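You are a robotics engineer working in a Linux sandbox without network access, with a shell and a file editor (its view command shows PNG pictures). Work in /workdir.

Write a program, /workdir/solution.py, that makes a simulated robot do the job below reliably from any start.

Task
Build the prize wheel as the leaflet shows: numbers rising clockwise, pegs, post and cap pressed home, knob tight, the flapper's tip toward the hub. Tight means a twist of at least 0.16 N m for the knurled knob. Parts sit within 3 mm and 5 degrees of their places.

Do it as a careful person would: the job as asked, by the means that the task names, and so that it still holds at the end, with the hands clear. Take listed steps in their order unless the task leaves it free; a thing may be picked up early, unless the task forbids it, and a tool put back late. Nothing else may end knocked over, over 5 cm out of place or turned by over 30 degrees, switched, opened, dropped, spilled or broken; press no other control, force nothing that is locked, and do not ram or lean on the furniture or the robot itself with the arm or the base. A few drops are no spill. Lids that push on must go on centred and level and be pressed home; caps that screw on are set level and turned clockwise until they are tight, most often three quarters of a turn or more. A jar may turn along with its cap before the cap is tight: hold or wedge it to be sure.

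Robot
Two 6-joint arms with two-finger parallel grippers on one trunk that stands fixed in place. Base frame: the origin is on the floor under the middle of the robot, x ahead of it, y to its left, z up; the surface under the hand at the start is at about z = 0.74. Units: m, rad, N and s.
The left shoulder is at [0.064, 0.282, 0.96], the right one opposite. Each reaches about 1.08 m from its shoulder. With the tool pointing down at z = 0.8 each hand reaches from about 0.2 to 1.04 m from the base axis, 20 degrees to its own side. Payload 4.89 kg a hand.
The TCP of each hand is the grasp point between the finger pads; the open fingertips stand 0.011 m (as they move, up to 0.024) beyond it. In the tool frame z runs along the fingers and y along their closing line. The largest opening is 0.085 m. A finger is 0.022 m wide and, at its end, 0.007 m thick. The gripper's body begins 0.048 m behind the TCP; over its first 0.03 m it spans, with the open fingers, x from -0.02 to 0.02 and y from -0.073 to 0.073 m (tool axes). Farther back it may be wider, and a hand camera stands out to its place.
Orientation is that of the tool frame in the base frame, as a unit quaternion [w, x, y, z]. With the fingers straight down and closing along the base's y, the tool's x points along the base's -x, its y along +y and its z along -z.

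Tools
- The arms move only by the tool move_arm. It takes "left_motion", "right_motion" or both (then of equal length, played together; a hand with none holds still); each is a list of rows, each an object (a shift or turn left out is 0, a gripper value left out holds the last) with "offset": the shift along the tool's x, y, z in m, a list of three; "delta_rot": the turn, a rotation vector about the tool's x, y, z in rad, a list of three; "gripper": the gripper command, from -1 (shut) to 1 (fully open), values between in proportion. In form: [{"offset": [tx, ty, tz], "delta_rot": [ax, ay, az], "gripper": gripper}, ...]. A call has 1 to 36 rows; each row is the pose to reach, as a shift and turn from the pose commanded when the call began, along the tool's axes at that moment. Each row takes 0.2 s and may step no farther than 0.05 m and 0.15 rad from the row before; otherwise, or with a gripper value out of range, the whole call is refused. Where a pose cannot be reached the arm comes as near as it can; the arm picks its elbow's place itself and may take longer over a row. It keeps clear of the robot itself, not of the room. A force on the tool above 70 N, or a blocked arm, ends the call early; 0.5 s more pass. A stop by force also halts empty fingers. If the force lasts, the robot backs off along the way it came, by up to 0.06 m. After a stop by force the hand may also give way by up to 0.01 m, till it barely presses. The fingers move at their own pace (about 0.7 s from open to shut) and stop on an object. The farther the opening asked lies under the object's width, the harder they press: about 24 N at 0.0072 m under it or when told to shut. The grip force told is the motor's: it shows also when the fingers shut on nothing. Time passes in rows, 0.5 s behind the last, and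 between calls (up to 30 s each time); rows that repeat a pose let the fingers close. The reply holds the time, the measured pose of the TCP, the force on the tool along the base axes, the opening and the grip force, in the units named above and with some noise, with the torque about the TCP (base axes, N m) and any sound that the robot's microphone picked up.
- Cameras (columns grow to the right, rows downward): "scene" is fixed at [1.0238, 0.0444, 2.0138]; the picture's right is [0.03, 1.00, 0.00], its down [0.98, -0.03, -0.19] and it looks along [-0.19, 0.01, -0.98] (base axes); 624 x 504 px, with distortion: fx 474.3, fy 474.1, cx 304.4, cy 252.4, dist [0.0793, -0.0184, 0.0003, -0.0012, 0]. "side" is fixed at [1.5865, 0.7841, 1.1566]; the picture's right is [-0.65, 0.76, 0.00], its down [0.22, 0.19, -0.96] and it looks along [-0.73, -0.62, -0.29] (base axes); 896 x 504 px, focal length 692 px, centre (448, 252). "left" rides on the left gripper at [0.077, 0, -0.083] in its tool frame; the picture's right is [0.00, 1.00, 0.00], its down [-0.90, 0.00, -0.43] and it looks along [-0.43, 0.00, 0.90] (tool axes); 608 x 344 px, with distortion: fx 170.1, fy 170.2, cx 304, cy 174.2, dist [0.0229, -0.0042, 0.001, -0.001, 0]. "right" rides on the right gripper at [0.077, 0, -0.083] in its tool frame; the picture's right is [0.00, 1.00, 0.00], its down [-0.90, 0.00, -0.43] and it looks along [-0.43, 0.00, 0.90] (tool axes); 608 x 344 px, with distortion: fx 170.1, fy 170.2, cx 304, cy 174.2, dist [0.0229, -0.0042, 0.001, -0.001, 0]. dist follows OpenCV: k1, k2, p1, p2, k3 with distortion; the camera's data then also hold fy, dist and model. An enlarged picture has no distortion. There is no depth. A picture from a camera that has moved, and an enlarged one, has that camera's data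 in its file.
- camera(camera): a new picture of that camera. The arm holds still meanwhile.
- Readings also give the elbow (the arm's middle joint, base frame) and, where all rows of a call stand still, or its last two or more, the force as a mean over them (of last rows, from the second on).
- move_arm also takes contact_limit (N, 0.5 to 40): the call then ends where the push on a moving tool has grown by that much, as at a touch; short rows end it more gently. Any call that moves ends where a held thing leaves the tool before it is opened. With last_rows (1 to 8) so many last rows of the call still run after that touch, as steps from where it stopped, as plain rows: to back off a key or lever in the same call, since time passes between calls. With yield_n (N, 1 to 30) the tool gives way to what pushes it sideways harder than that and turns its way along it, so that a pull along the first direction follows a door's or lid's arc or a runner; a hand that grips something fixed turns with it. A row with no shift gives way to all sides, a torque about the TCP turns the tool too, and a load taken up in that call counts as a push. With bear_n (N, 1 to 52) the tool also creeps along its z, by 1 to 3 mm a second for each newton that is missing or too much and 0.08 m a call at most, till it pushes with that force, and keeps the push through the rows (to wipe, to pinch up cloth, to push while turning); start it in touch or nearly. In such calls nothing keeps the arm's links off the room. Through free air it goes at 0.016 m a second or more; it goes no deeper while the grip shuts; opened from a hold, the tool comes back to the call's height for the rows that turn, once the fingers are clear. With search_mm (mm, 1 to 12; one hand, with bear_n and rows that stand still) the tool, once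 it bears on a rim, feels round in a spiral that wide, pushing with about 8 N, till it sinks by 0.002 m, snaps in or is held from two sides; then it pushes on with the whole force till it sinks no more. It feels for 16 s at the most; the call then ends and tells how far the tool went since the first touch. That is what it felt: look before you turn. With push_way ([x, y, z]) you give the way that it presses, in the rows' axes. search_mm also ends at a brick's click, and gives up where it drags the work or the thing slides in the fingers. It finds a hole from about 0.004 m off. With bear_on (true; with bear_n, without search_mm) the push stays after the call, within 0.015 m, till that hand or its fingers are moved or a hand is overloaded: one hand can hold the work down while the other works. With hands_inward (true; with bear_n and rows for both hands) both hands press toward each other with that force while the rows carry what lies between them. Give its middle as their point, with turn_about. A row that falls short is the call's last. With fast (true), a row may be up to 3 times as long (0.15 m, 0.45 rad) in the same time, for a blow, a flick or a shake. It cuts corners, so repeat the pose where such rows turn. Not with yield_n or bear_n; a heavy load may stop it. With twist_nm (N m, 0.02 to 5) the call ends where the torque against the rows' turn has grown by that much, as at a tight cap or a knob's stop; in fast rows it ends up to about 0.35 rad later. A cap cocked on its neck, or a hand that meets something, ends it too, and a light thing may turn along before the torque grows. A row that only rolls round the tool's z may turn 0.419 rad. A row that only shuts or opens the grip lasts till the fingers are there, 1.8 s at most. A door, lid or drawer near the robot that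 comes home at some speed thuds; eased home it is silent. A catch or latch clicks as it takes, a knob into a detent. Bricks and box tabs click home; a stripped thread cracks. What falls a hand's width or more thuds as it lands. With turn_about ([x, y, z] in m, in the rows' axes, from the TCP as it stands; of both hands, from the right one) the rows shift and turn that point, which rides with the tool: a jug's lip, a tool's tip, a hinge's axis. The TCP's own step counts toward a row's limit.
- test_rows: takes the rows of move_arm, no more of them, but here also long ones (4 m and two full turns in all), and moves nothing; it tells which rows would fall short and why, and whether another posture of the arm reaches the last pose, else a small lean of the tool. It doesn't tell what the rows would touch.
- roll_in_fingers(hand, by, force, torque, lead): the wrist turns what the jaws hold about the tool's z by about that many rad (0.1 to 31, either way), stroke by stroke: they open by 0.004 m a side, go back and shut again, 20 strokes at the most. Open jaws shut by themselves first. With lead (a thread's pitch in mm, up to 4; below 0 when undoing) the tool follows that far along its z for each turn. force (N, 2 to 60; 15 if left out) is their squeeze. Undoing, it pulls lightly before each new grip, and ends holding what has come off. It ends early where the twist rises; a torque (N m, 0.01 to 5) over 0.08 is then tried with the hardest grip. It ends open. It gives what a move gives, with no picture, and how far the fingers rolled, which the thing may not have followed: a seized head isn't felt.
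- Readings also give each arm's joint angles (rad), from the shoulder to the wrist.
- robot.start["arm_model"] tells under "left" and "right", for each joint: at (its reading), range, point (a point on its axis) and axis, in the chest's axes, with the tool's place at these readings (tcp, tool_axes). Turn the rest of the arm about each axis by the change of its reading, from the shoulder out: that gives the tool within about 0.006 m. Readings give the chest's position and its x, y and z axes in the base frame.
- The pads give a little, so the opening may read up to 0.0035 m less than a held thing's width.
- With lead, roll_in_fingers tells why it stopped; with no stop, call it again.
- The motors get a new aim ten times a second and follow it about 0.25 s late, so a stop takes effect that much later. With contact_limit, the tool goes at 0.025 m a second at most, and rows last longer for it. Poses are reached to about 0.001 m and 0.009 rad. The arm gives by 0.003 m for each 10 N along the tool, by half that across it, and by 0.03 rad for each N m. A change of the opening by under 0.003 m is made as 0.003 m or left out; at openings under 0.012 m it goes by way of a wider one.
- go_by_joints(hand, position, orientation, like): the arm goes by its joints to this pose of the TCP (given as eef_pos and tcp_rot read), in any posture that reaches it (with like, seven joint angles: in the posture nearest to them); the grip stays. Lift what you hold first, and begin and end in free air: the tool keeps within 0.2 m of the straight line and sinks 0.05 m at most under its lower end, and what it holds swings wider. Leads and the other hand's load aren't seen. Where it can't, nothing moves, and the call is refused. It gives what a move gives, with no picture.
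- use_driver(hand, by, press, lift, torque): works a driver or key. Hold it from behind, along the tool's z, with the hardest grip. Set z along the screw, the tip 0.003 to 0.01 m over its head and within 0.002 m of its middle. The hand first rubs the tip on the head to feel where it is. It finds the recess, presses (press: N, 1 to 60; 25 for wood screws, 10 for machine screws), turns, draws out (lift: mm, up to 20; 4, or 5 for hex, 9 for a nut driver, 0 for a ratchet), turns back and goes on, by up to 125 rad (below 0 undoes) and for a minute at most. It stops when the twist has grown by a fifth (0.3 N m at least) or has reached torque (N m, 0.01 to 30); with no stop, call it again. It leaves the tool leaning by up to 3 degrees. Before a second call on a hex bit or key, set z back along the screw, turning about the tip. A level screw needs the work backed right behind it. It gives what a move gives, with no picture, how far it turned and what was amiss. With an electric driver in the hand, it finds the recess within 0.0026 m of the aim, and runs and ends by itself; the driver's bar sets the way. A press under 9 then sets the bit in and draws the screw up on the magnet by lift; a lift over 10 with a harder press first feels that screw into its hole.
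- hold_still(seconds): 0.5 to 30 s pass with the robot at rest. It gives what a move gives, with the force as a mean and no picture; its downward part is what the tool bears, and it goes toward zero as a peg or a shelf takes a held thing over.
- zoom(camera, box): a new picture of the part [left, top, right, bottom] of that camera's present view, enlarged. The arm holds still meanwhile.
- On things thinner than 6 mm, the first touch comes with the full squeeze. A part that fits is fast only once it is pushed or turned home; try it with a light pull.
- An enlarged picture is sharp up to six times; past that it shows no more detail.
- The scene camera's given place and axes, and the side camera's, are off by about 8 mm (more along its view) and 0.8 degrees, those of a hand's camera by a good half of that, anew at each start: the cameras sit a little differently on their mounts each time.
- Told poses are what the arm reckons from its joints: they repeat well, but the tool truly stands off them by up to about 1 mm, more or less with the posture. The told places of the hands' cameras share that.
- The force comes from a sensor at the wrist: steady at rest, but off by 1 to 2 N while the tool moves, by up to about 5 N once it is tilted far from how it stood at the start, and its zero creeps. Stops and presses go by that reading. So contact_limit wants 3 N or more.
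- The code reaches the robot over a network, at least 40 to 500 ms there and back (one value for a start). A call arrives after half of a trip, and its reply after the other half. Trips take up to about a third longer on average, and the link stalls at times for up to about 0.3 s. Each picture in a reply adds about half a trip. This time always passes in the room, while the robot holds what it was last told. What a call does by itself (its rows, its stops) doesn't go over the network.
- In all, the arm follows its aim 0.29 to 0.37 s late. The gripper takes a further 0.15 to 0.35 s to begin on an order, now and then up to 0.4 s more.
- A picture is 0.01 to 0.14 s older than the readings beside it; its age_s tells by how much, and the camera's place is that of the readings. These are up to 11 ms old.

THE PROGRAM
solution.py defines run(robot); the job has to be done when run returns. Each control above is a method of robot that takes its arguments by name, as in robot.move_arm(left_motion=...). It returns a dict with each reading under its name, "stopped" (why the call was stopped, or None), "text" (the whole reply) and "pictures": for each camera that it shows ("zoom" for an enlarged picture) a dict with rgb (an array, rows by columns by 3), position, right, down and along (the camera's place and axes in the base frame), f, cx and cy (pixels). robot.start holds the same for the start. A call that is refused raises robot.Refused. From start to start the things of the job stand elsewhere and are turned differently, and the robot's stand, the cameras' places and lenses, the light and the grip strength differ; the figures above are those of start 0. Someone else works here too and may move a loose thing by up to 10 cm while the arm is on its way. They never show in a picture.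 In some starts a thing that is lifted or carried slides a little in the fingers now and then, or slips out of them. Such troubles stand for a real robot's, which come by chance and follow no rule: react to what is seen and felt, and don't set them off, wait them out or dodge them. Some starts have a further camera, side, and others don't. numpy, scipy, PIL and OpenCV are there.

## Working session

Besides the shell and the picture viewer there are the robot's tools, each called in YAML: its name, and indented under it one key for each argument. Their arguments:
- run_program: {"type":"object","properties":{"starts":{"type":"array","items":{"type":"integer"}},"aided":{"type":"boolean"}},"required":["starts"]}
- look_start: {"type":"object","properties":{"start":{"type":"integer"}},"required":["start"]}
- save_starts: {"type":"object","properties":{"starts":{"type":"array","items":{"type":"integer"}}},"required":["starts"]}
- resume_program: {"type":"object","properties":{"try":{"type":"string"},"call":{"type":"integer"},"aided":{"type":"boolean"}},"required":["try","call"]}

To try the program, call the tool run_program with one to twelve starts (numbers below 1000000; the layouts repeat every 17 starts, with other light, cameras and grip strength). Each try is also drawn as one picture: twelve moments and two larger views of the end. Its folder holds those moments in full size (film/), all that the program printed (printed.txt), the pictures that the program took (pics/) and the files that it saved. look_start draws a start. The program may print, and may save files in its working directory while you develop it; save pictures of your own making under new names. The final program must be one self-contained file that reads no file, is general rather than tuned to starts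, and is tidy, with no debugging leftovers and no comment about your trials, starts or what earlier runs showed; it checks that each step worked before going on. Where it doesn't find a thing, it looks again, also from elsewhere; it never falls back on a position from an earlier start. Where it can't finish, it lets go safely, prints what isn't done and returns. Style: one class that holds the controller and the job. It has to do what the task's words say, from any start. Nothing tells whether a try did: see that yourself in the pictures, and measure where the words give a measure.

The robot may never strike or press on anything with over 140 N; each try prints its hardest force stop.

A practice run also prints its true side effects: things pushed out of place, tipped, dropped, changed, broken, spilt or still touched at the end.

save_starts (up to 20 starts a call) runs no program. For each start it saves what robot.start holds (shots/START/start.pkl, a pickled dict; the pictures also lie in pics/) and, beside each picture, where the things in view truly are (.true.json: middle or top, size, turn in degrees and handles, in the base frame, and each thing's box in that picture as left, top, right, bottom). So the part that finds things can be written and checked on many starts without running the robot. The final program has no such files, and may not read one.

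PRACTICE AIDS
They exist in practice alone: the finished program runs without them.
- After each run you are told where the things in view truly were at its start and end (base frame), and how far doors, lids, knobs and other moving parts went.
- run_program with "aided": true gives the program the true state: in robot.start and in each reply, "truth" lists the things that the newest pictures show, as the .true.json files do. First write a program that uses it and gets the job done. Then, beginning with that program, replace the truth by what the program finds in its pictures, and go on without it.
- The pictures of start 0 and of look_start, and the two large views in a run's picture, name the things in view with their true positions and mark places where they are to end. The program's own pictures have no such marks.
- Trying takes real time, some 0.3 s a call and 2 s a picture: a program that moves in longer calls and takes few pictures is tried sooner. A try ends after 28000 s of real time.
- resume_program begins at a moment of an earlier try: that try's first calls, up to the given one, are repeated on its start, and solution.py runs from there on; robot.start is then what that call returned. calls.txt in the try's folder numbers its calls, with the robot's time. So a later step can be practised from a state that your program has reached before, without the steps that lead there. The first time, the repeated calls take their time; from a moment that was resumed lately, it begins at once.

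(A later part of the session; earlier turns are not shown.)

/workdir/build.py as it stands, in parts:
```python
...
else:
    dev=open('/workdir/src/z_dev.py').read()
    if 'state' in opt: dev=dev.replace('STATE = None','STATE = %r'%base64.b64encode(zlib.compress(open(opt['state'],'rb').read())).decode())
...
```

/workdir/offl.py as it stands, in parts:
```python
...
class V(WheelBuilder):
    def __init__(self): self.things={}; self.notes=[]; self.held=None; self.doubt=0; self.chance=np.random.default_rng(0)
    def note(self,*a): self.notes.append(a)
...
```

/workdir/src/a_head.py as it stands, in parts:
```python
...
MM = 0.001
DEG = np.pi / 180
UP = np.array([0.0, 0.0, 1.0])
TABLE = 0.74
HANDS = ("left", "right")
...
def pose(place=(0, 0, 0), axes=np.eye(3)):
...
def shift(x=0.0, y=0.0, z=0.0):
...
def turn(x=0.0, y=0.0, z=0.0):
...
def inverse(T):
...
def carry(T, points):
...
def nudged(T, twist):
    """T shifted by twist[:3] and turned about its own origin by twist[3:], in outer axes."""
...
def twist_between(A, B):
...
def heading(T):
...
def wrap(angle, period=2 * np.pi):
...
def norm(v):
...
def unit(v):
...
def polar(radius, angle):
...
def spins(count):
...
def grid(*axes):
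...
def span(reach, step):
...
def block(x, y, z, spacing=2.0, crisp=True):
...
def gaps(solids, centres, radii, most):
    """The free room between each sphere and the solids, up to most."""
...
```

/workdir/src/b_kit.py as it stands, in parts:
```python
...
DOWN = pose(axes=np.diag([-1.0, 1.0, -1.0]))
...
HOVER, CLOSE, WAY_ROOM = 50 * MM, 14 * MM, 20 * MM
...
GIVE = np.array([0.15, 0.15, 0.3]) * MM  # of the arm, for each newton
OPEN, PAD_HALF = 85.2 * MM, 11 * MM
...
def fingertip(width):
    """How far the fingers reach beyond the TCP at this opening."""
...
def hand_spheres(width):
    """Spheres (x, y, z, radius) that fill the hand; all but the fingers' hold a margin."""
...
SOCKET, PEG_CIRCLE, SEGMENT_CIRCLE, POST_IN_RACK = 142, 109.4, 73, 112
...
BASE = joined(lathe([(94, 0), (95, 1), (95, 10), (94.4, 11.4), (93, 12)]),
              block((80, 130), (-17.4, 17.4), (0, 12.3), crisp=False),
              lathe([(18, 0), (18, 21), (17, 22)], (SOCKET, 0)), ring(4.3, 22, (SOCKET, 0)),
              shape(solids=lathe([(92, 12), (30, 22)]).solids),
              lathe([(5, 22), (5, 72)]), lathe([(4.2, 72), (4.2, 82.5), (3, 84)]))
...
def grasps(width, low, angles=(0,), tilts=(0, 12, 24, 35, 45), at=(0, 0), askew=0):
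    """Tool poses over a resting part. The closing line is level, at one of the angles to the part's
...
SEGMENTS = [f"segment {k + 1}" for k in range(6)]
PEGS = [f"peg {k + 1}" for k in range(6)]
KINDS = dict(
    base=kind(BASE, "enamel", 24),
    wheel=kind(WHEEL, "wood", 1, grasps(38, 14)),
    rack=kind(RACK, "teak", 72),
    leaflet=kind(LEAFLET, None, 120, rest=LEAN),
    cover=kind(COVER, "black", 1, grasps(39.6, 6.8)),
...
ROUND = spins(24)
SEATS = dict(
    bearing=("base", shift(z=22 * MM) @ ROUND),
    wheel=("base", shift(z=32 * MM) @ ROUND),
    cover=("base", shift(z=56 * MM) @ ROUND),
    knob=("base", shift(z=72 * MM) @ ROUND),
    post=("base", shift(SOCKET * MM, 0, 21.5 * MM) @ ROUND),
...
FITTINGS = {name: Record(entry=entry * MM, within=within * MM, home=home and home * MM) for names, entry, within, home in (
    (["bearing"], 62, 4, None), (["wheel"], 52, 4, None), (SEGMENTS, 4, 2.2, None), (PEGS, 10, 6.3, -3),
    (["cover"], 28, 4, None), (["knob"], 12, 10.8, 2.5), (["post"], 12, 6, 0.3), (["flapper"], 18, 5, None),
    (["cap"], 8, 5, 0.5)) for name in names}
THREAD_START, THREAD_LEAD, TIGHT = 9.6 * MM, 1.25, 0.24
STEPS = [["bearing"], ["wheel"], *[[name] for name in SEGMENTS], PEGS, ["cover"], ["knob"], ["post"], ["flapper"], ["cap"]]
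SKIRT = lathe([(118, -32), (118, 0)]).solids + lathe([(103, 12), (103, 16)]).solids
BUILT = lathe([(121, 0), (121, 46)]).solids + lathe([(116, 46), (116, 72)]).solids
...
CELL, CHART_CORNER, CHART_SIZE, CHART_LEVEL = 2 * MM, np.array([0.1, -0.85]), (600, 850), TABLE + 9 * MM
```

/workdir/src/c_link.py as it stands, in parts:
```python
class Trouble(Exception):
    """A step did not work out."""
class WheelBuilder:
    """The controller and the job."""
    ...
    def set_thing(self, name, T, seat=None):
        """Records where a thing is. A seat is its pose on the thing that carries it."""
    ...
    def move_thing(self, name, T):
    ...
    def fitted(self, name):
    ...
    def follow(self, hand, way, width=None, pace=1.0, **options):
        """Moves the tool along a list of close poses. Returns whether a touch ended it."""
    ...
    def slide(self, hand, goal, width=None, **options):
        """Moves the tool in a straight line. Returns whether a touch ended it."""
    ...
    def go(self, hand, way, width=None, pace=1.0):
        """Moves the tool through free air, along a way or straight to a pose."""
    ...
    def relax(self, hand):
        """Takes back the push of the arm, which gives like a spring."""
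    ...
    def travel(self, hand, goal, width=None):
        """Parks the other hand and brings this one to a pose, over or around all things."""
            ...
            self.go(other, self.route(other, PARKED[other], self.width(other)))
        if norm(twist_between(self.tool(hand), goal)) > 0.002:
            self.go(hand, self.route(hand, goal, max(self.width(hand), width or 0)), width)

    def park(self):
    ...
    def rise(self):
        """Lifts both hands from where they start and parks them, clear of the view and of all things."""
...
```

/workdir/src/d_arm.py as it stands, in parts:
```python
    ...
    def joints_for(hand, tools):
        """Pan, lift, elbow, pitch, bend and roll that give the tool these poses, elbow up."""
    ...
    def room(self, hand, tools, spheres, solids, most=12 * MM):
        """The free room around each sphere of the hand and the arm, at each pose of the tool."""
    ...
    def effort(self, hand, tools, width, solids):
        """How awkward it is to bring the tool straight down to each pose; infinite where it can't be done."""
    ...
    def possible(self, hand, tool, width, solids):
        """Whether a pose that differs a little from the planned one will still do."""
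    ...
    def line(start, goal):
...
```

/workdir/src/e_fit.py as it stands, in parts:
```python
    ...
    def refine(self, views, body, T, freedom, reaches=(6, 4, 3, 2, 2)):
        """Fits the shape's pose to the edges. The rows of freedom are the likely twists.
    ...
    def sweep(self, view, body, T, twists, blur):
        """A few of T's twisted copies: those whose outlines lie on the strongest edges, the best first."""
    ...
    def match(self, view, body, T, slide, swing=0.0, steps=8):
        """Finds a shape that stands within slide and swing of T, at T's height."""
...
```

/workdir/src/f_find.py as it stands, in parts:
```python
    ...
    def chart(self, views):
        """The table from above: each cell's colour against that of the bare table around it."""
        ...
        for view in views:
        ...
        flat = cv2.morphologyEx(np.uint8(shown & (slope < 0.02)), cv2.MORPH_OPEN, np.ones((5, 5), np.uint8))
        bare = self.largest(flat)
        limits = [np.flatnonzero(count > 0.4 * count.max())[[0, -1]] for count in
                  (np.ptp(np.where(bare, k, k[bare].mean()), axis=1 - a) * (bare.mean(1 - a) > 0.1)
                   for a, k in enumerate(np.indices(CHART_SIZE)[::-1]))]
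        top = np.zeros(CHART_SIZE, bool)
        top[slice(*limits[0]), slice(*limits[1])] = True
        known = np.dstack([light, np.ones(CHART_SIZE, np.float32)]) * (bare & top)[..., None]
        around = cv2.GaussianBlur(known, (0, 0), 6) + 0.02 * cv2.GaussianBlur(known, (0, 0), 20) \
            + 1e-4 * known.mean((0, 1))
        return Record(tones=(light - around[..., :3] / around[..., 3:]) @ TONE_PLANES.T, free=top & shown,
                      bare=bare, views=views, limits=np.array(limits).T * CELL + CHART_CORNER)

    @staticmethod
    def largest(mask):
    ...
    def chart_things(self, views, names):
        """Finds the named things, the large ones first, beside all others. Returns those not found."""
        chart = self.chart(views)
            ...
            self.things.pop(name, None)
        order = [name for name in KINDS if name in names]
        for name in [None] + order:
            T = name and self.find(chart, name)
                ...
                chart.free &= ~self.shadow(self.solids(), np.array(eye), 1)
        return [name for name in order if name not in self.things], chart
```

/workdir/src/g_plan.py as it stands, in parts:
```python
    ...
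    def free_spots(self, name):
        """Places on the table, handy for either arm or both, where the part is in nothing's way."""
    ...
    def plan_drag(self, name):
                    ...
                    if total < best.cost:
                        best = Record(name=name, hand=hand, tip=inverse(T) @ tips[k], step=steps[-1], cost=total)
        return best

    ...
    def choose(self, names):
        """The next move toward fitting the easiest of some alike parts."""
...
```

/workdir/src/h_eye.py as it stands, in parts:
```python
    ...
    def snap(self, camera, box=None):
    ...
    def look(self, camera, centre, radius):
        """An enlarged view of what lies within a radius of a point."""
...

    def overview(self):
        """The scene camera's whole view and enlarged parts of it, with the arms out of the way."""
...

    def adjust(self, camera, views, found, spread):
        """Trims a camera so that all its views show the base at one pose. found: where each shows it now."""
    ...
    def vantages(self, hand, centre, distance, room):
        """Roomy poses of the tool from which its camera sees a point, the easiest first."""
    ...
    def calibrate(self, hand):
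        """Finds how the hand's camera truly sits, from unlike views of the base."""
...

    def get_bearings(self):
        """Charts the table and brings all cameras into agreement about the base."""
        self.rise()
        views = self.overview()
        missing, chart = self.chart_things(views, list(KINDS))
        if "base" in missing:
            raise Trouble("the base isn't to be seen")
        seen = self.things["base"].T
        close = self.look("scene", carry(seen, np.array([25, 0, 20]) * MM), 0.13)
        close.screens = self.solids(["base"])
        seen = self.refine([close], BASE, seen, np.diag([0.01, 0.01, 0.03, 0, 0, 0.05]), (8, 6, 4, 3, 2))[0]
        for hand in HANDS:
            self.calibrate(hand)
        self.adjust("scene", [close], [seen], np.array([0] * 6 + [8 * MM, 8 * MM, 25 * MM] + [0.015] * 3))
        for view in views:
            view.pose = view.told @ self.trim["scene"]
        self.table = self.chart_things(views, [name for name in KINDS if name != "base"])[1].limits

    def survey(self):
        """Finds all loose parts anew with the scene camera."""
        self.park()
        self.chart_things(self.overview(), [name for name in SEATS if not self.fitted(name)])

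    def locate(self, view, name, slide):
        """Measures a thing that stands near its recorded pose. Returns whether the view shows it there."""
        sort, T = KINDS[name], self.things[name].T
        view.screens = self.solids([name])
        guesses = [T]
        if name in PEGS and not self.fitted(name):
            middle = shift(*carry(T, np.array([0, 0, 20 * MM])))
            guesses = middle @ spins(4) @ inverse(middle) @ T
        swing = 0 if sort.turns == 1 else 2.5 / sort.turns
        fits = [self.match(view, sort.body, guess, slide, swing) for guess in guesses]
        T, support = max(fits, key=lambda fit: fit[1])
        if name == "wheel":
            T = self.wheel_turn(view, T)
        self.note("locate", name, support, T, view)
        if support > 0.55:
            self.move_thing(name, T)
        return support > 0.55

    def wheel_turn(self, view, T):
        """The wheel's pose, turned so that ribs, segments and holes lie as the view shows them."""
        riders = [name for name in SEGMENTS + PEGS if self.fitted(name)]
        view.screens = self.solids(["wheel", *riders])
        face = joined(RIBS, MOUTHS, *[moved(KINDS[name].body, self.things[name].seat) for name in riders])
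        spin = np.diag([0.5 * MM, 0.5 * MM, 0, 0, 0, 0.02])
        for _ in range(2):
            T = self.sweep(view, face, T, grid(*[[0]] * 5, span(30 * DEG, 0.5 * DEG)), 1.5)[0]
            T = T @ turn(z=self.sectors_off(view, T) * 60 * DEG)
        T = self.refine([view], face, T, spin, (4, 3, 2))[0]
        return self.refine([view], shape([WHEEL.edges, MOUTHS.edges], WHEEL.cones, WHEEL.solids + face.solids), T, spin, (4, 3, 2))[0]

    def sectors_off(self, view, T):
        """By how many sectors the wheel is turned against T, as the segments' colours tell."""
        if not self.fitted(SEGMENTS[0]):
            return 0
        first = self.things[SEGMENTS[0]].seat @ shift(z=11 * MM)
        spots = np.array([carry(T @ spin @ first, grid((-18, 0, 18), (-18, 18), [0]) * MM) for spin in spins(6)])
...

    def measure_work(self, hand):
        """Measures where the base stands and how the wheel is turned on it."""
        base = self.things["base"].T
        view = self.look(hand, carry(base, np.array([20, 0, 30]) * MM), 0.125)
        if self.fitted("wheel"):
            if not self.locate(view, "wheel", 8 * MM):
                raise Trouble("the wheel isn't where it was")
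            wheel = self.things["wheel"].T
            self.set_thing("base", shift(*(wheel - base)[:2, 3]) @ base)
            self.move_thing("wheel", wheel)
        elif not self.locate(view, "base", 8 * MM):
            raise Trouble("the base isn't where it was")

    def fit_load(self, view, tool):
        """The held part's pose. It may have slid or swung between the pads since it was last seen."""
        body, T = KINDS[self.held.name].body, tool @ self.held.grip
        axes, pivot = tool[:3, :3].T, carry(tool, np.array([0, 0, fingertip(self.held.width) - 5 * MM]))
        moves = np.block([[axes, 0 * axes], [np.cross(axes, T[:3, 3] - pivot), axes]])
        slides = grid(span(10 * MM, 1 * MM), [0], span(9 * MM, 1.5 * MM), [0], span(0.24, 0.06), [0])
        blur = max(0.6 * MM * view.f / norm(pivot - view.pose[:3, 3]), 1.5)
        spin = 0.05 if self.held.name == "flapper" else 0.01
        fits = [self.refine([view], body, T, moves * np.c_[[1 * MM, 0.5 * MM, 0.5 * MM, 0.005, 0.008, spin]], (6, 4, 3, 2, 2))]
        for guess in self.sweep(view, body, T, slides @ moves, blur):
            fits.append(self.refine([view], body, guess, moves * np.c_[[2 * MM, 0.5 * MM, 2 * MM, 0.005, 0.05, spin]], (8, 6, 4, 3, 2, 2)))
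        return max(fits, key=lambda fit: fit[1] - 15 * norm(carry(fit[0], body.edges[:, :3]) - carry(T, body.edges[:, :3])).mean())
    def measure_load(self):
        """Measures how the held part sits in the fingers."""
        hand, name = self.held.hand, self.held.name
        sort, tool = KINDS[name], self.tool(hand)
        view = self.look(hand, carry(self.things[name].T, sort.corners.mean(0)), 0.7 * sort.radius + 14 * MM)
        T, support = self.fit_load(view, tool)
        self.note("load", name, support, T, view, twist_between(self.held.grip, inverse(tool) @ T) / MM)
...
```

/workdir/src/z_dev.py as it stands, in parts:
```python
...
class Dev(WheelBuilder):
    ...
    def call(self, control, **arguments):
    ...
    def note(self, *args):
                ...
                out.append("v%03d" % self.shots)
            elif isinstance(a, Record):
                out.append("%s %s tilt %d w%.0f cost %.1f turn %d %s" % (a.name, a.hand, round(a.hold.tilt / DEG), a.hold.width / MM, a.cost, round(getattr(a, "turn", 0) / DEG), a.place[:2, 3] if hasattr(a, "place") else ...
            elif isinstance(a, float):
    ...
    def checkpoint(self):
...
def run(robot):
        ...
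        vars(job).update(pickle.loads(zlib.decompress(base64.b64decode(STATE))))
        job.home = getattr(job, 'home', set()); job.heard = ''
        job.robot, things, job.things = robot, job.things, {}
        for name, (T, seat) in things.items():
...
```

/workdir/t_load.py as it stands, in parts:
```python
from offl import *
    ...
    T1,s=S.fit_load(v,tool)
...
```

View /workdir/runs/017_start1/film.png

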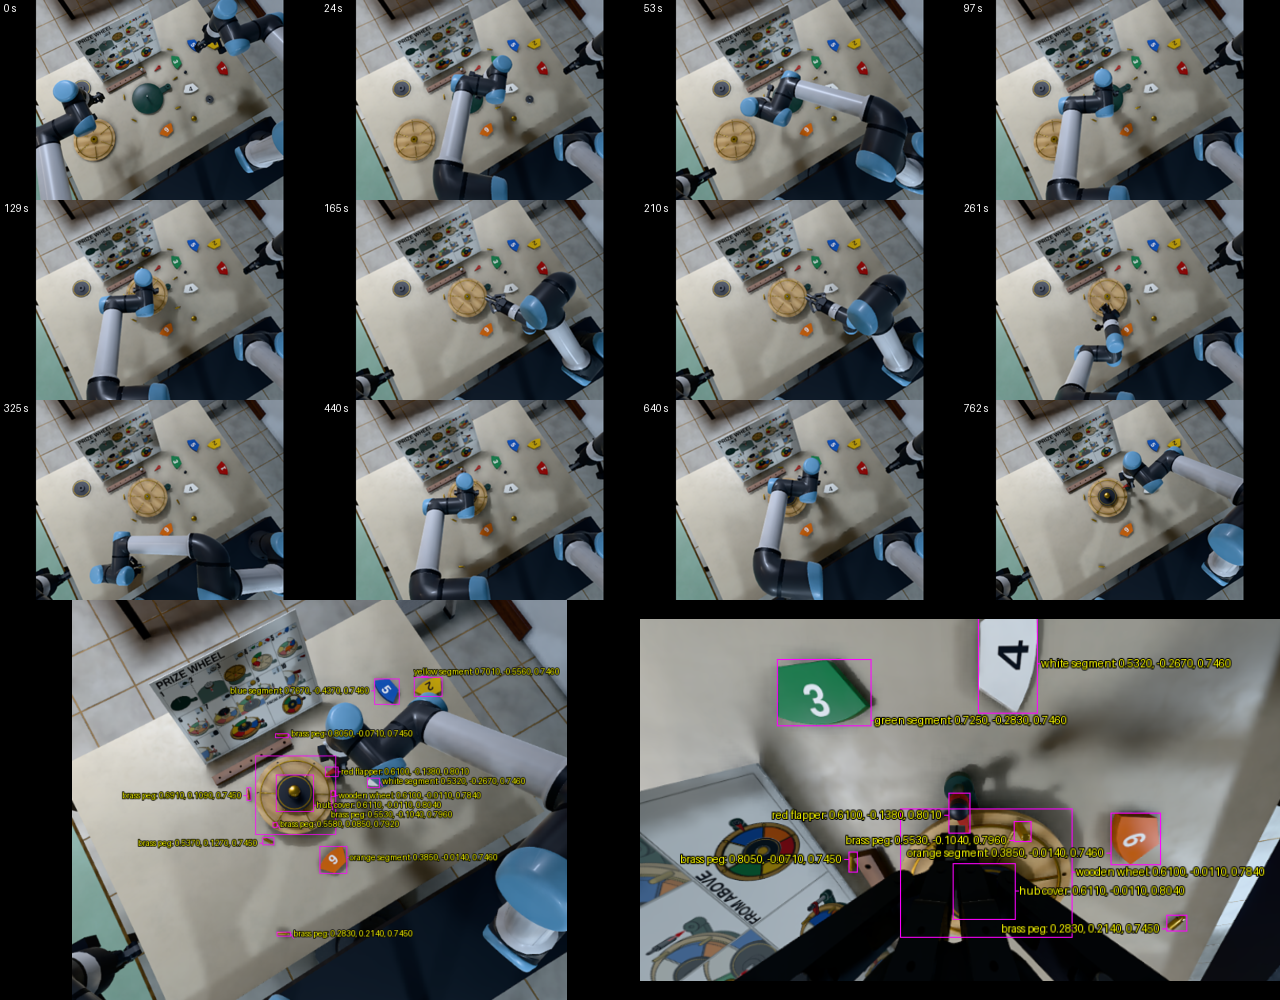

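```bash
cd /workdir; python3 - <<'EOF'
import re
def sub(f,a,b,n=1):
    s=open(f).read(); assert s.count(a)>=1,(f,a); open(f,'w').write(s.replace(a,b) if n==0 else s.replace(a,b,n))

# ---- kit
sub('src/b_kit.py','''THREAD_START, THREAD_LEAD, TIGHT = 9.6 * MM, 1.25, 0.24
''','''THREAD_LEAD, TIGHT = 1.25, 0.24
# Grasps for turning the things that are fitted, each with the alike poses that it may be taken in.
HANDLES = {name: Record(width=holds[0].width, tools=np.vstack([poses @ hold.tool for hold in holds])) for name, poses, holds in (
    ("hub", ROUND, grasps(38, 18, tilts=(0,))), ("peg", spins(6), grasps(10, 26, (0, 180), (0,), (PEG_CIRCLE, 0))),
    ("knob", ROUND, grasps(32.6, 5.5, tilts=(0,))), ("flapper", spins(2), grasps(21, 1.8, tilts=(0, 12))))}
# How a part may have moved between the pads, in the tool's axes: how unlikely that is, the twists
# to try, and the likely rest of the twist.
SLIPS = [(doubt, twists, np.c_[[x * MM, 0.5 * MM, z * MM, 0.003, swing, 0.02]]) for doubt, twists, x, z, swing in (
    (0.0, np.outer(span(2.1 * MM, 0.7 * MM), (0.78, 0, 0.62, 0, 0, 0)), 0.5, 0.2, 0.003),
    (0.03, grid(span(10 * MM, 0.7 * MM), *[[0]] * 5), 2, 0.2, 0.003),
    (0.06, grid([0], [0], span(10 * MM, 0.7 * MM), [0], [0], [0]), 0.2, 2, 0.003),
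    (0.18, grid(span(10 * MM, 1 * MM), [0], span(9 * MM, 1.5 * MM), [0], span(0.24, 0.06), [0]), 2, 2, 0.05))]
''')
sub('src/b_kit.py','''SKIRT = lathe''','''MOST_SETBACKS, MOST_MOVES = 10, 40  # for one part
SKIRT = lathe''')

# ---- find
sub('src/f_find.py','''        bare = self.largest(flat)
        limits = [np.flatnonzero(count > 0.4 * count.max())[[0, -1]] for count in
                  (np.ptp(np.where(bare, k, k[bare].mean()), axis=1 - a) * (bare.mean(1 - a) > 0.1)
                   for a, k in enumerate(np.indices(CHART_SIZE)[::-1]))]
        top = np.zeros(CHART_SIZE, bool)
        top[slice(*limits[0]), slice(*limits[1])] = True
        known = np.dstack([light, np.ones(CHART_SIZE, np.float32)]) * (bare & top)[..., None]
''','''        limits = self.table if self.table is not None else self.extent(self.largest(flat))
        top = ((cells[:, :2] >= limits[0]) & (cells[:, :2] < limits[1])).all(1).reshape(CHART_SIZE)
        bare = self.largest(flat & top)
        known = np.dstack([light, np.ones(CHART_SIZE, np.float32)]) * bare[..., None] + (0, 0, 0, 1e-9)
''')
sub('src/f_find.py','''                      bare=bare, views=views, limits=np.array(limits).T * CELL + CHART_CORNER)
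''','''                      views=views, limits=limits)

    @staticmethod
    def extent(bare):
        """The near and far corners of the table top."""
        limits = [np.flatnonzero(count >= 0.4 * count.max())[[0, -1]] for count in
                  (np.ptp(np.where(bare, k, k[bare].mean()), axis=1 - a) * (bare.mean(1 - a) > 0.1)
                   for a, k in enumerate(np.indices(CHART_SIZE)[::-1]))]
        return np.array(limits).T * CELL + CHART_CORNER
''')
sub('src/f_find.py','''beside all others. Returns those not found."""''','''beside all others. Returns the chart."""''')
sub('src/f_find.py','''        order = [name for name in KINDS if name in names]
        for name in [None] + order:''','''        for name in [None] + [name for name in KINDS if name in names]:''')
sub('src/f_find.py','''        return [name for name in order if name not in self.things], chart''','''        return chart''')
sub('src/g_plan.py','''tip=inverse(T) @ tips[k]''','''tool=tips[k]''')

# ---- eye
s=open('src/h_eye.py').read()
def swap(s,name,new):
    m=re.search(r'    def %s\(.*?(?=\n    def |\n    @static|\Z)'%name,s,re.S); assert m,name
    return s[:m.start()]+new.lstrip('\n')+s[m.end():]
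s=swap(s,'overview','''
    def overview(self, camera):
        """A camera's whole view and enlarged parts of it."""
        size = self.lens[camera].size
        return [self.snap(camera)] + [self.snap(camera, [*corner * size, *(corner + 0.4) * size])
                                      for corner in grid((0, 0.3, 0.6), (0, 0.3, 0.6))]
''')
s=swap(s,'get_bearings','''
    def get_bearings(self):
        """Charts the table and brings all cameras into agreement about the base."""
        self.trim = dict.fromkeys(self.lens, np.eye(4))
        self.park()
        self.chart_things(self.overview("scene"), list(KINDS))
        for hand in HANDS:
            if "base" not in self.things:
                self.chart_things(self.overview(hand), self.missing(KINDS))
        if "base" not in self.things:
            raise Trouble("the base isn't to be seen")
        seen = self.things["base"].T
        for hand in HANDS:
            self.calibrate(hand)
        self.park()
        close = self.look("scene", carry(seen, np.array([25, 0, 20]) * MM), 0.13)
        close.screens = self.solids(["base"])
        seen = self.refine([close], BASE, seen, np.diag([0.01, 0.01, 0.03, 0, 0, 0.05]), (8, 6, 4, 3, 2))[0]
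        self.adjust("scene", [close], [seen], np.array([0] * 6 + [8 * MM, 8 * MM, 25 * MM] + [0.015] * 3))
        self.table = self.chart_things(self.overview("scene"), [name for name in KINDS if name != "base"]).limits
        self.seek()

    def missing(self, names):
        return [name for name in names if name not in self.things]
''')
s=swap(s,'survey','''
    def survey(self):
        """Finds the work and all loose parts anew."""
        self.park()
        self.find_work()
        self.chart_things(self.overview("scene"), [name for name in ("rack", *SEATS) if not self.fitted(name)])
        self.seek()

    def find_work(self):
        """Follows the base, with all that is on it, if it has been pushed away."""
        top = "wheel" if self.fitted("wheel") else "base"
        T = self.things[top].T
        view = self.look("scene", T[:3, 3], 0.24)
        view.screens = self.solids([top])
        found, support = self.match(view, KINDS[top].body, T, 0.11, steps=25)
        self.note("work", top, support, found)
        if support > 0.5 and norm((found - T)[:2, 3]) > 5 * MM:
            self.set_thing("base", shift(*(found - T)[:2, 3]) @ self.things["base"].T)
            view.screens = self.solids(["base"])
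            self.set_thing("base", self.match(view, BASE, self.things["base"].T, 3 * MM, np.pi)[0])

    def look_down(self, centre, distance):
        """Brings the handier hand's camera over a point. Returns the hand, or None if none gets there."""
        for hand in sorted(HANDS, key=lambda hand: norm(self.tool(hand)[:3, 3] - centre)):
            tools = self.vantages(hand, centre, distance, 25 * MM)
            if len(tools):
                self.travel(hand, tools[self.chance.integers(min(len(tools), 1 + 8 * self.doubt))], OPEN)
                return hand
        return None

    def seek(self):
        """Looks for missing things with the hand cameras: from afar, from around the base, and in their seats."""
        base = self.things["base"].T
        for spot in (*HANDS, *carry(base, np.c_[polar(0.2, np.arange(4) * 90 * DEG), np.zeros(4)])):
            if self.missing(KINDS):
                self.note("seek", self.missing(KINDS), spot)
                hand = spot if isinstance(spot, str) else self.look_down(spot, 0.2)
                if hand:
                    self.chart_things(self.overview(hand), self.missing(KINDS))
        due = next((names for names in STEPS if not all(map(self.fitted, names))), [])
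        for name in self.missing(due):
            host, seats = self.seats(name)
            for seat in seats[::len(ROUND) if len(seats) >= len(ROUND) else 1]:
                if name not in self.things:
                    self.set_thing(name, self.things[host].T @ seat, seat)
                    self.review([name], 0.65)
''')
s=swap(s,'measure','''
    def middle(self, name):
        return carry(self.things[name].T, KINDS[name].corners.mean(0))

    def measure(self, hand, name):
        """Measures a loose part and the things next to it."""
        sort, centre = KINDS[name], self.middle(name)
        view = self.look(hand, centre, sort.radius + 25 * MM)
        if not self.locate(view, name, 14 * MM):
            raise Trouble(f"the {name} isn't where it was")
        for other, thing in list(self.things.items()):
            near = gaps(thing.solids, centre[None], np.array([sort.radius]), 1.0)[0] < 25 * MM
            if near and other != name and thing.seat is None and other not in ("base", "leaflet", "post"):
                self.locate(view, other, 7 * MM)
''')
s=swap(s,'measure_work','''
    def measure_work(self, hand):
        """Measures where the base stands and how the wheel is turned on it."""
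        base, top = self.things["base"].T, "wheel" if self.fitted("wheel") else "base"
        if not self.locate(self.look(hand, carry(base, np.array([20, 0, 30]) * MM), 0.125), top, 8 * MM):
            raise Trouble(f"the {top} isn't where it was")
        T = self.things[top].T
        if top == "wheel" and norm((T - base)[:2, 3]) > 2 * MM:
            self.set_thing("base", shift(*(T - base)[:2, 3]) @ base)
            self.move_thing("wheel", T)

    def measure_seat(self, hand, name):
        """Measures the place that a part goes to. The held wheel hides its own."""
        if name != "wheel":
            self.measure_work(hand)
        if name == "post":
            self.locate(self.look(hand, carry(self.things["base"].T, np.array([SOCKET, 0, 15]) * MM), 35 * MM), "base", 4 * MM)
        elif SEATS[name][0] == "post":
            self.locate(self.look(hand, self.middle("post"), 40 * MM), "post", 3 * MM)
''')
s=swap(s,'fit_load','''
    def fit_load(self, view, tool):
        """The held part's pose. It may have slid or swung between the pads since it was last seen."""
        body, T = KINDS[self.held.name].body, tool @ self.held.grip
        axes, pivot = tool[:3, :3].T, carry(tool, np.array([0, 0, fingertip(self.held.width) - 5 * MM]))
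        moves = np.block([[axes, 0 * axes], [np.cross(axes, T[:3, 3] - pivot), axes]])
        blur = max(0.6 * MM * view.f / norm(pivot - view.pose[:3, 3]), 1.5)
        fits = [(doubt, *self.refine([view], body, guess, moves * freedom)) for doubt, twists, freedom in SLIPS
                for guess in self.sweep(view, body, T, twists @ moves, blur)]
        return max(fits, key=lambda fit: fit[2] - fit[0] - 15 * norm((fit[1] - T)[:3, 3]))[1:]
''')
s=s.replace('''        sort, tool = KINDS[name], self.tool(hand)
        view = self.look(hand, carry(self.things[name].T, sort.corners.mean(0)), 0.7 * sort.radius + 14 * MM)
''','''        tool = self.tool(hand)
        view = self.look(hand, self.middle(name), 0.7 * KINDS[name].radius + 14 * MM)
''')
s=swap(s,'inspect','''
    def sighted(self, hand, name, least):
        """Looks whether a part lies at its seat. A segment that lies awry there counts as loose again."""
        sort, T = KINDS[name], self.things[name].T
        view = self.look(hand, self.middle(name), sort.radius + 14 * MM)
        view.screens = self.solids([name])
        if FITTINGS[name].home is None:
            found, support = self.match(view, sort.body, T, 6 * MM, 0 if sort.turns == 1 else 0.1 if name in SEGMENTS else np.pi)
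        else:
            heights = grid([0], [0], np.arange(0, FITTINGS[name].entry, 0.5 * MM), [0], [0], [0])
            fits = [self.refine([view], sort.body, guess, np.diag([1 * MM] * 3 + [0.03, 0.03, 0]), (8, 6, 4, 3, 2))
                    for guess in self.sweep(view, sort.body, T, heights, 3.0)]
            found, support = max(fits, key=lambda fit: fit[1])
        off = twist_between(T, found)
        self.note("inspect", name, support, found, view, twist_between(np.eye(4), inverse(T) @ found) / MM)
        if support > least and name == "flapper":
            self.move_thing(name, T @ turn(z=off[5]))
        elif support > least and name in SEGMENTS and (norm(off[:2]) > 2 * MM or abs(off[5]) > 2.5 * DEG):
            self.set_thing(name, found)
        return support > least

    def review(self, names, least=0.5):
        """Takes a clear look at fitted parts. Those that aren't there count as missing."""
        hand = self.look_down(np.mean([self.middle(name) for name in names], 0), 0.12)
        if hand:
            self.measure_work(hand)
        for name in names:
            if not hand or not self.sighted(hand, name, least):
                del self.things[name]
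                self.home.discard(name)

    def inspect(self, hand, name):
        """Makes sure that a part that was let go is at its seat."""
        self.measure_work(hand)
        if name != "wheel" and not self.sighted(hand, name, 0.6):
            self.review([name])
        if name not in self.things:
            raise Trouble(f"the {name} isn't in its seat")
''')
open('src/h_eye.py','w').write(s.rstrip('\n')+'\n\n')
EOF
cat > src/i_job.py <<'EOF'
    # ------------------------------------------------------------ handling

    def opening(self, hand, tool, width, solids):
        """The widest useful opening around a part for which the fingers have room."""
        for spare in np.array([20, 14, 10, 8]) * MM:
            if self.room(hand, tool[None], hand_spheres(width + spare), solids).min() > 2.5 * MM:
                return width + spare
        return width + 6 * MM

    @staticmethod
    def alike(name, T, like):
        """Of the poses that are all the same as T for a round part, the one nearest to like."""
        return T @ turn(z=heading(inverse(T) @ like)) if KINDS[name].turns == 1 or name in PEGS else T

    def lift(self, hand, height=HOVER):
        self.relax(hand)
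        self.go(hand, shift(z=height) @ self.tool(hand), pace=0.5)

    def descend(self, hand, tool, width, name):
        """Brings the open fingers down around a thing."""
        over = max(s.corners[:, 2].max() for s in self.things[name].solids) - tool[2, 3] + fingertip(width)
        self.go(hand, shift(z=max(over, 0) + 6 * MM) @ tool, width)
        self.slide(hand, tool, contact_limit=6)
        self.note("at grasp", twist_between(tool, self.tool(hand)) / MM, self.force(hand))
        if self.tool(hand)[2, 3] > tool[2, 3] + 2.5 * MM:
            raise Trouble(f"the fingers met something at the {name}")
        self.relax(hand)

    def take(self, move):
        """Looks at a part from above, grips it and lifts it. Returns False if it lies otherwise than planned."""
        hand, name, hold = move.hand, move.name, move.hold
        self.travel(hand, shift(z=HOVER + KINDS[name].rest[2, 3]) @ move.part @ hold.tool, hold.span + 20 * MM)
        self.measure(hand, name)
        part = self.alike(name, self.things[name].T, move.part)
        tool, solids = part @ hold.tool, self.solids([name])
        if norm(twist_between(move.part, part)[3:]) > 0.5 or np.isinf(self.effort(hand, tool[None], hold.span + 6 * MM, solids)):
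            return False
        self.descend(hand, tool, self.opening(hand, tool, hold.span, solids), name)
        self.grip(hand, 0)
        self.note("grip", self.width(hand), hold.width, self.force(hand))
        if not hold.width - 4 * MM < self.width(hand) < hold.span + 2 * MM:
            raise Trouble(f"the fingers missed the {name}")
        grip = inverse(self.tool(hand)) @ tool @ inverse(hold.square)
        grip[1, 3] = inverse(hold.square)[1, 3]
        self.held = Record(hand=hand, name=name, grip=grip, width=hold.width)
        self.lift(hand)
        return True

    def let_go(self):
        """Opens the fingers and lifts them off."""
        hand, name = self.held.hand, self.held.name
        self.relax(hand)
        self.held = None
        self.grip(hand, self.opening(hand, self.tool(hand), self.width(hand) + 1.5 * MM, self.solids([name])))
        self.lift(hand)

    def height_over(self, place):
        return self.things[self.held.name].T[2, 3] - place[2, 3]

    def set_down(self, place):
        """Lays the held part on a free place of the table."""
        hand, name, planned = self.held.hand, self.held.name, place @ inverse(self.held.grip)
        self.travel(hand, shift(z=25 * MM) @ planned)
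        self.slide(hand, shift(z=-6 * MM) @ planned, contact_limit=4)
        self.note("laid", name, self.height_over(place) / MM)
        self.let_go()
        self.set_thing(name, place)

    def lay_aside(self):
        """Lays the held part down wherever the hand can do so best."""
        hand, name = self.held.hand, self.held.name
        places = np.vstack([shift(*spot, TABLE) @ spins(12) @ KINDS[name].rest for spot in self.free_spots(name)])
        costs = self.effort(hand, places @ inverse(self.held.grip), self.held.width + 8 * MM, self.solids([name]))
        self.set_down(places[costs.argmin()])

    def bear(self, hand, force, tools=None, **options):
        """Bears straight down with a force, in one place or along a way."""
        self.move(hand, tools or [self.tool(hand)] * 6, bear_n=force, push_way=(-self.tool(hand)[2, :3]).tolist(), **options)
        self.note("bore", force, self.force(hand), self.heard)

    def drag(self, move):
        """Pulls a part over the table with the shut fingertips."""
        hand, name, before = move.hand, move.name, self.middle(move.name)
        self.travel(hand, shift(z=HOVER) @ move.tool, OPEN / 2)
        self.measure(hand, name)
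        tool = shift(*self.middle(name) - before) @ move.tool
        self.go(hand, shift(z=CLOSE) @ tool, 0)
        if not self.slide(hand, shift(z=-5 * MM) @ tool, contact_limit=4):
            raise Trouble(f"the fingertips missed the {name}")
        self.bear(hand, 4)
        self.bear(hand, 4, list(self.line(self.tool(hand), move.step @ self.tool(hand))[::2]))
        self.set_thing(name, move.step @ self.things[name].T)
        self.lift(hand)

    def goal_for(self, place, planned):
        """The tool's pose that brings the held part to a place, near to the planned pose of the tool."""
        return self.alike(self.held.name, place, planned @ self.held.grip) @ inverse(self.held.grip)

    def rocked(self, name, place):
        """A peg's place as it leans when the wheel rocks under the push on its rim."""
        if name not in PEGS:
            return place
        axis = np.cross(UP, unit((place - self.things["wheel"].T)[:3, 3]))
        return nudged(place @ shift(z=10 * MM), np.r_[0, 0, 0, axis * 2 * DEG]) @ shift(z=-10 * MM)

    def insert(self, place, planned, search):
        """Lowers the held part onto a place till it touches, with a last look at it just before it can
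        meet a rim. Returns whether it went in."""
        hand, name, fitting = self.held.hand, self.held.name, FITTINGS[self.held.name]
        self.slide(hand, shift(z=fitting.entry + 8 * MM) @ self.goal_for(place, planned), contact_limit=5)
        self.measure_load()
        goal = self.goal_for(place, planned)
        if not self.possible(hand, goal, self.held.width, self.solids([name])):
            raise Trouble(f"the {name} has slid too far in the fingers")
        over = shift(z=fitting.entry + 5 * MM) @ goal
        touched = self.follow(hand, [*self.line(self.tool(hand), over), *self.line(over, shift(z=-8 * MM) @ goal)], contact_limit=5)
        self.note("down", name, touched, self.height_over(place) / MM, self.force(hand), twist_between(goal, self.tool(hand)) / MM)
        if search and self.height_over(place) > fitting.within:
            self.bear(hand, 8, search_mm=4)
            self.relax(hand)
            self.slide(hand, shift(z=-8 * MM - self.height_over(place)) @ self.tool(hand), contact_limit=5)
            self.note("searched", name, self.height_over(place) / MM, self.force(hand), twist_between(goal, self.tool(hand)) / MM)
        return touched and self.height_over(place) < fitting.within

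    def fit(self, move):
        """Brings the held part into its seat, lets it go and checks it there."""
        hand, name, host = move.hand, move.name, SEATS[move.name][0]
        above = shift(z=FITTINGS[name].entry + 30 * MM)
        for attempt in range(3):
            self.travel(hand, above @ self.things[host].T @ move.seat @ move.hold.tool)
            self.measure_seat(hand, name)
            place = self.things[host].T @ move.seat
            if self.insert(self.rocked(name, place), place @ move.hold.tool, attempt > 0):
                self.let_go()
                seat = self.alike(name, move.seat, np.eye(4))
                self.set_thing(name, self.things[host].T @ seat, seat)
                self.inspect(hand, name)
                return
            self.lift(hand, above[2, 3] - self.height_over(place))
        raise Trouble(f"the {name} doesn't go into its seat")

    def reach_for(self, name, tools, width, angles=(0,)):
        """Brings the handier hand over a fitted thing. Of the tool's poses in its frame it returns the
        one that serves best while the thing turns by the angles."""
        ways = self.things[name].T @ np.array([turn(z=angle) for angle in angles])[:, None] @ tools
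        options = []
        for hand in HANDS:
            joints = self.joints_for(hand, ways)
            costs = self.effort(hand, ways.reshape(-1, 4, 4), width, self.solids([name, *PEGS])).reshape(len(ways), -1).max(0)
            costs += 0.1 * np.abs(joints[0] - self.joints_for(hand, self.tool(hand))).sum(1)
            costs[(np.abs(np.diff(joints[..., 5], axis=0)) > 1).any(0)] = np.inf
            options.append((costs.min(), hand, tools[costs.argmin()]))
        cost, hand, tool = min(options, key=lambda option: option[0])
        if np.isinf(cost):
            raise Trouble(f"no hand can get at the {name}")
        self.travel(hand, shift(z=40 * MM) @ self.things[name].T @ tool, width)
        self.inspect(hand, name)
        return hand, tool

    def spin(self, name, angle):
        """Turns the wheel on its axle or the flapper on its pin."""
        handle = HANDLES[name if name == "flapper" else "peg" if self.fitted("cover") else "hub"]
        angles, width = np.linspace(0, angle, int(abs(angle) / (8 * DEG)) + 2), handle.width + 8 * MM
        hand, tool = self.reach_for(name, handle.tools, width, angles)
        start = self.things[name].T
        self.descend(hand, start @ tool, width, name)
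        self.grip(hand, handle.width - 3 * MM)
        self.follow(hand, [start @ turn(z=step) @ tool for step in angles], pace=0.7)
        self.note("turned", self.force(hand), self.reading[hand + "_ft_torque"])
        self.grip(hand, width)
        self.move_thing(name, start @ turn(z=angle))
        self.lift(hand)
        self.inspect(hand, name)

    def tighten(self):
        """Screws the knob down till it is tight."""
        handle = HANDLES["knob"]
        hand, tool = self.reach_for("knob", handle.tools, handle.width + 8 * MM, span(0.9, 0.45))
        tool = self.things["knob"].T @ tool
        self.slide(hand, shift(z=28 * MM) @ tool)
        for _ in range(6):
            self.slide(hand, tool, contact_limit=6)
            reply = self.call("roll_in_fingers", hand=hand, by=17, lead=THREAD_LEAD, torque=TIGHT, force=30)
            self.note("rolled", twist_between(tool, self.tool(hand)) / MM, self.force(hand), {k: v for k, v in reply.items() if k not in self.robot.start and k != "text"}, reply["text"].splitlines()[-3:])
            if reply["stopped"]:
                self.lift(hand)
                return
        raise Trouble("the knob doesn't get tight")

    def secure(self, name):
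        """Presses or screws a part home, and feels with the shut fingertips that it is."""
        if name == "knob":
            self.tighten()
        top = shift(z=KINDS[name].corners[:, 2].max()) @ DOWN @ shift(z=-fingertip(0))
        hand, tool = self.reach_for(name, ROUND @ top, 0)
        tool, self.heard = self.things[name].T @ tool, ""
        self.go(hand, shift(z=14 * MM) @ tool)
        touched, home = self.slide(hand, shift(z=-10 * MM) @ tool, contact_limit=5), False
        self.note("touched", name, touched, twist_between(tool, self.tool(hand)) / MM, self.force(hand), self.heard)
        for force in (6,) if name == "knob" else (12, 20, 28, 36):
            if touched and not home:
                self.move(hand, [shift(*self.force(hand) * GIVE * (1, 1, 0)) @ self.tool(hand)])
                self.bear(hand, force)
                home = "snap" in self.heard or (force != 12 and self.tool(hand)[2, 3] - tool[2, 3] < FITTINGS[name].home)
                self.note("pressed", name, home, twist_between(tool, self.tool(hand)) / MM)
        self.lift(hand, 40 * MM)
        self.inspect(hand, name)
        if not home:
            raise Trouble(f"the {name} doesn't go home")
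        if name == "cap":
            self.review(["flapper"])
        self.home.add(name)

    # ------------------------------------------------------------ the job

    def advance(self, names):
        """Makes the next move toward fitting the easiest of some alike parts."""
        if self.missing(names) == names:
            raise Trouble(f"the {names[0]} isn't to be seen")
        move = self.choose([name for name in names if name in self.things])
        self.note("plan", move)
        if hasattr(move, "step"):
            self.drag(move)
        elif getattr(move, "turn", 0):
            self.spin("wheel", move.turn)
        elif not self.take(move):
            return
        elif hasattr(move, "place"):
            self.set_down(move.place)
        else:
            self.fit(move)

    def turn_due(self, name):
        """How far the wheel has to turn for its blue segment to face the post, or the flapper for its tip
        to face the hub."""
        T, goal = (self.things[SEGMENTS[4]].T, 0) if name == "wheel" else (self.things[name].T, np.pi)
        return wrap(goal - heading(inverse(self.things["base"].T) @ T))

    def undone(self):
        return [name for name in sum(STEPS, []) if not self.fitted(name) or not (FITTINGS[name].home is None or name in self.home)]

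    def next_move(self):
        """Does the next thing of the leaflet's first open step."""
        if self.table is None:
            return self.get_bearings()
        if self.fitted("flapper") and abs(self.turn_due("flapper")) > 2.5 * DEG:
            return self.spin("flapper", self.turn_due("flapper"))
        names = next(names for names in STEPS if self.undone()[0] in names)
        loose = [name for name in names if not self.fitted(name)]
        if not loose:
            return self.secure(self.undone()[0])
        if loose in (["cover"], ["flapper"]) and abs(self.turn_due("wheel")) > 5 * DEG:
            return self.spin("wheel", np.clip(self.turn_due("wheel"), -120 * DEG, 120 * DEG))
        if loose == ["cover"]:
            self.review(SEGMENTS)
        return self.advance(loose) if self.undone()[0] in loose else None

    def finished(self):
        return not self.undone() and abs(self.turn_due("flapper")) <= 2.5 * DEG

    def clear_hands(self):
        """Gets the hands empty and away from all things."""
        for hand in HANDS:
            if self.tool(hand)[2, 3] < TABLE + 0.14:
                if not self.held and self.reading[hand + "_finger_force"] > 2:
                    self.grip(hand, self.width(hand) + 8 * MM)
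                self.lift(hand, TABLE + 0.15 - self.tool(hand)[2, 3])
        if self.held:
            self.lay_aside()
        self.park()

    def build(self):
        """Works through the leaflet. After a setback it clears the hands and takes stock."""
        self.rise()
        troubled, moves, fewest = False, 0, np.inf
        while not self.finished() and self.doubt < MOST_SETBACKS and moves < MOST_MOVES:
            try:
                if troubled:
                    self.clear_hands()
                    if self.table is not None:
                        self.survey()
                troubled, moves = False, moves + 1
                self.checkpoint()
                self.next_move()
            except Trouble as trouble:
                print(f"Setback: {trouble}.")
                troubled, self.doubt = True, self.doubt + 1
            left = len(self.undone()) + sum(not self.fitted(name) for name in SEATS)
            if left < fewest:
                self.doubt, moves, fewest = 0, 0, left
        try:
            self.clear_hands()
        except Trouble as trouble:
            print(f"The hands aren't clear: {trouble}.")
        print("The prize wheel is built." if self.finished() else f"Not done: {', '.join(self.undone()) or 'aiming the flapper'}.")


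def run(robot):
    WheelBuilder(robot).build()
EOF
python3 - <<'EOF'
f='/workdir/src/z_dev.py'; s=open(f).read()
s=s.replace('''            elif isinstance(a, Record):
''','''            elif isinstance(a, Record) and hasattr(a, "step"):
                out.append("%s %s DRAG %s cost %.1f" % (a.name, a.hand, a.step[:2, 3], a.cost))
            elif isinstance(a, Record):
''')
s=s.replace('''"%s %s tilt %d w%.0f cost %.1f turn %d %s" % (a.name, a.hand,''','''"%s %s %s tilt %d w%.0f cost %.1f turn %d %s" % (a.name, a.hand, "rough" * a.hold.rough,''')
s=s.replace('''        job.home = getattr(job, 'home', set()); job.heard = \'\'
''','''        job.rise = lambda: None
''')
open(f,'w').write(s)
f='/workdir/offl.py'; s=open(f).read()
s=s.replace("self.doubt=0;","self.doubt=0; self.table=None;"); open(f,'w').write(s)
EOF
python3 build.py; python3 t_load.py 010 011 017; cat t_find.py
```

```text
1741 lines
010 v007_load_segment1 0.97 [ 0.4 -0.2 -0.5  0.5  1.8  1. ] 0.11s
010 v010_load_segment2 0.98 [-0.3  0.3 -0.  -0.4 -1.   1. ] 0.11s
010 v013_load_segment3 0.97 [-0.7  0.4  0.9  0.1 -2.6 -1.4] 0.08s
010 v016_load_segment4 0.92 [-3.9  0.7  1.2 -0.8 10.7 -7.1] 0.11s
010 v019_load_segment5 1.00 [-0.1  0.3  0.  -0.5 -0.4 -1.4] 0.11s
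010 v022_load_segment6 0.88 [  0.3   0.2  -0.5  -0.8   1.2 -14.9] 0.10s
011 v022_load_segment6 0.92 [ 0.5  0.2  0.3 -0.5 -1.3  1.3] 0.10s
011 rt0/v027_load_peg6 0.92 [-0.1 -0.   0.5  0.  -0.2 -2.7] 0.11s
011 rt0/v030_load_peg4 0.75 [ 0.3  0.4 -0.   0.  -0.5 11.7] 0.08s
011 rt0/v033_load_peg2 1.00 [ 0.   0.1 -1.2 -0.   0.3 -4.8] 0.08s
017 /v003_load_bearing 0.89 [-0.1  0.2 -0.3 -0.1  0.9 -0.1] 0.10s
017 t1/v007_load_wheel 0.95 [ 0.2  0.2 -0.   0.9  0.6  0. ] 0.11s
017 rt1/v011_load_peg1 0.93 [ 0.1  0.2  0.  -0.  -0.2 -3.5] 0.10s
017 rt1/v017_load_peg1 0.85 [ 0.1  0.5  0.2 -0.2 -0.   9.3] 0.11s
017 rt1/v023_load_peg2 0.91 [ 0.5  0.   0.3 -0.1  0.5 10.5] 0.11s
017 rt1/v031_load_peg1 0.83 [ 0.3  0.   0.1  0.   0.2 -5.8] 0.12s
017 t1/v044_load_cover 0.95 [ 0.  -0.1 -0.1  0.2 -0.8 -0.1] 0.18s
017 rt1/v049_load_knob 0.98 [ 0.4  0.1 -0.3 -0.  -1.6  0.1] 0.10s
017 rt1/v055_load_post 0.86 [-0.3 -0.   0.4 -1.4 -3.2 -0.1] 0.14s
017 rt1/v057_load_post 0.90 [ 0.   0.  -0.3 -0.6  0.5 -0.5] 0.13s
017 /v066_load_flapper 0.90 [ 0.  -0.3 -0.9 -0.   1.9 -0.6] 0.11s
017 /v068_load_flapper 0.83 [ 0.4  0.2 -0.7 -0.1  0.9  0.3] 0.11s
017 art1/v073_load_cap 1.00 [-0.3 -0.1  0.   0.   0.   0.1] 0.08s
from offl import *
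TR=pickle.load(open('truth.pkl','rb'))
ims=[];ST={}
for s in map(int,sys.argv[1:]) if len(sys.argv)>1 else range(17):
    S=V(); S.things={}; S.notes=[]
    L=pickle.load(open(f'survey/{s}.pkl','rb'))
    views=[S.view_of(d['pic']) for d in L]
    for v in views: v.arms=[x for h in HANDS for x in placed(HAND,PARKED[h])]
    t=time.time()
    miss,chart=S.chart_things(views,list(KINDS))
    print(s,'%.1fs'%(time.time()-t),miss,chart.limits.ravel(),' '.join('%s %.2f/%.2f'%(n[1][:3]+n[1][-1],n[2],n[3]) for n in S.notes if n[2]<0.55 or n[3]<0.7))
    im=np.clip(np.exp(chart.tones@np.linalg.inv(TONE_PLANES).T)*150,0,255).astype(np.uint8)[:,:,::-1].copy()
    im=cv2.resize(im,None,fx=2,fy=2,interpolation=cv2.INTER_CUBIC)
    eye=views[0].pose[:3,3]
    for n,th in S.things.items():
        m=cv2.erode(np.uint8(S.shadow(th.solids[:1] if n=='leaflet' else th.solids,eye)),np.ones((3,3),np.uint8))>0; ST.setdefault(n if n[:3]!='peg' else 'peg',[]).append(np.percentile(chart.tones[m&(np.arange(600)[:,None]*CELL+0.1>chart.limits[0,0])],[15,50,85],axis=0))
        p,_=outline_of(KINDS[n].body,carry(inverse(th.T),eye)); p=carry(th.T,p); r=p-eye
        q=(eye[:2]+r[:,:2]*(eye[2]-CHART_LEVEL)/-r[:,2:]-CHART_CORNER)/CELL*2+0.5
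        for a in q[::2]: cv2.circle(im,(int(a[1]*16),int(a[0]*16)),10,(255,0,255),-1,cv2.LINE_AA,4)
    cv2.imwrite(f'view/f{s}.png',im); ims.append(im[100:1100,100:1500])
    pickle.dump({n:t.T for n,t in S.things.items()},open(f'survey/found{s}.pkl','wb'))
mont(ims[:9],'view/a.png',3,0.48)
if ims[9:]: mont(ims[9:],'view/b.png',3,0.48)
```

```bash
cd /workdir; cat > ed.py <<'EOF'
import re
def sub(f,a,b):
    f='/workdir/src/'+f; s=open(f).read(); assert s.count(a)==1,(f,s.count(a),a); open(f,'w').write(s.replace(a,b))
def swap(f,name,new):
    f='/workdir/src/'+f; s=open(f).read()
    m=re.search(r'    def %s\(.*?(?=\n    def |\n    @static|\n    # ---|\n\ndef |\Z)'%name,s,re.S); assert m,name
    open(f,'w').write(s[:m.start()]+new.lstrip('\n')+('\n' if m.end()==len(s) else '')+s[m.end():])
EOF
python3 - <<'EOF'
from ed import *
sub('i_job.py','max(over, 0) + 6 * MM','max(over, 10 * MM) + 6 * MM')
sub('h_eye.py','''                if name not in self.things:
                    self.set_thing(name, self.things[host].T @ seat, seat)
                    self.review([name], 0.65)
''','''                hand = name not in self.things and self.look_down((self.things[host].T @ seat)[:3, 3], 0.12)
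                if hand:
                    self.measure_seat(hand, name)
                    self.set_thing(name, self.things[host].T @ seat, seat)
                    if not self.sighted(hand, name, 0.65):
                        del self.things[name]
''')
sub('h_eye.py','def review(self, names, least=0.5):','def review(self, names):')
sub('h_eye.py','not self.sighted(hand, name, least):','not self.sighted(hand, name, 0.5):')
sub('h_eye.py','''        if FITTINGS[name].home is None:
            found, support = self.match(view, sort.body, T, 6 * MM, 0 if sort.turns == 1 else 0.1 if name in SEGMENTS else np.pi)
''','''        if name == "flapper":
            found, support = self.match(view, sort.body, T, 2 * MM, np.pi, 2)
        elif FITTINGS[name].home is None:
            found, support = self.match(view, sort.body, T, 6 * MM, 0.1 * (name in SEGMENTS))
''')
sub('h_eye.py','''        seen = self.refine([close], BASE, seen,''','''        seen = self.match(close, BASE, seen, 25 * MM, 0.1, 12)[0]
        seen = self.refine([close], BASE, seen,''')
sub('i_job.py','''        self.travel(hand, shift(z=40 * MM) @ self.things[name].T @ tool, width)
        self.inspect(hand, name)
''','''        above = shift(z=40 * MM) @ self.things[name].T @ tool
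        self.travel(hand, above, width)
        self.inspect(hand, name)
        self.travel(hand, above, width)
''')
sub('c_link.py','''        if norm(twist_between(self.tool(hand), goal)) > 0.002:
''','''        off = twist_between(self.tool(hand), goal)
        if norm(off[:3]) > 2 * MM or norm(off[3:]) > 0.02 or (width is not None and abs(width - self.width(hand)) > 4 * MM):
''')
EOF
python3 build.py
```

```text
1750 lines
```

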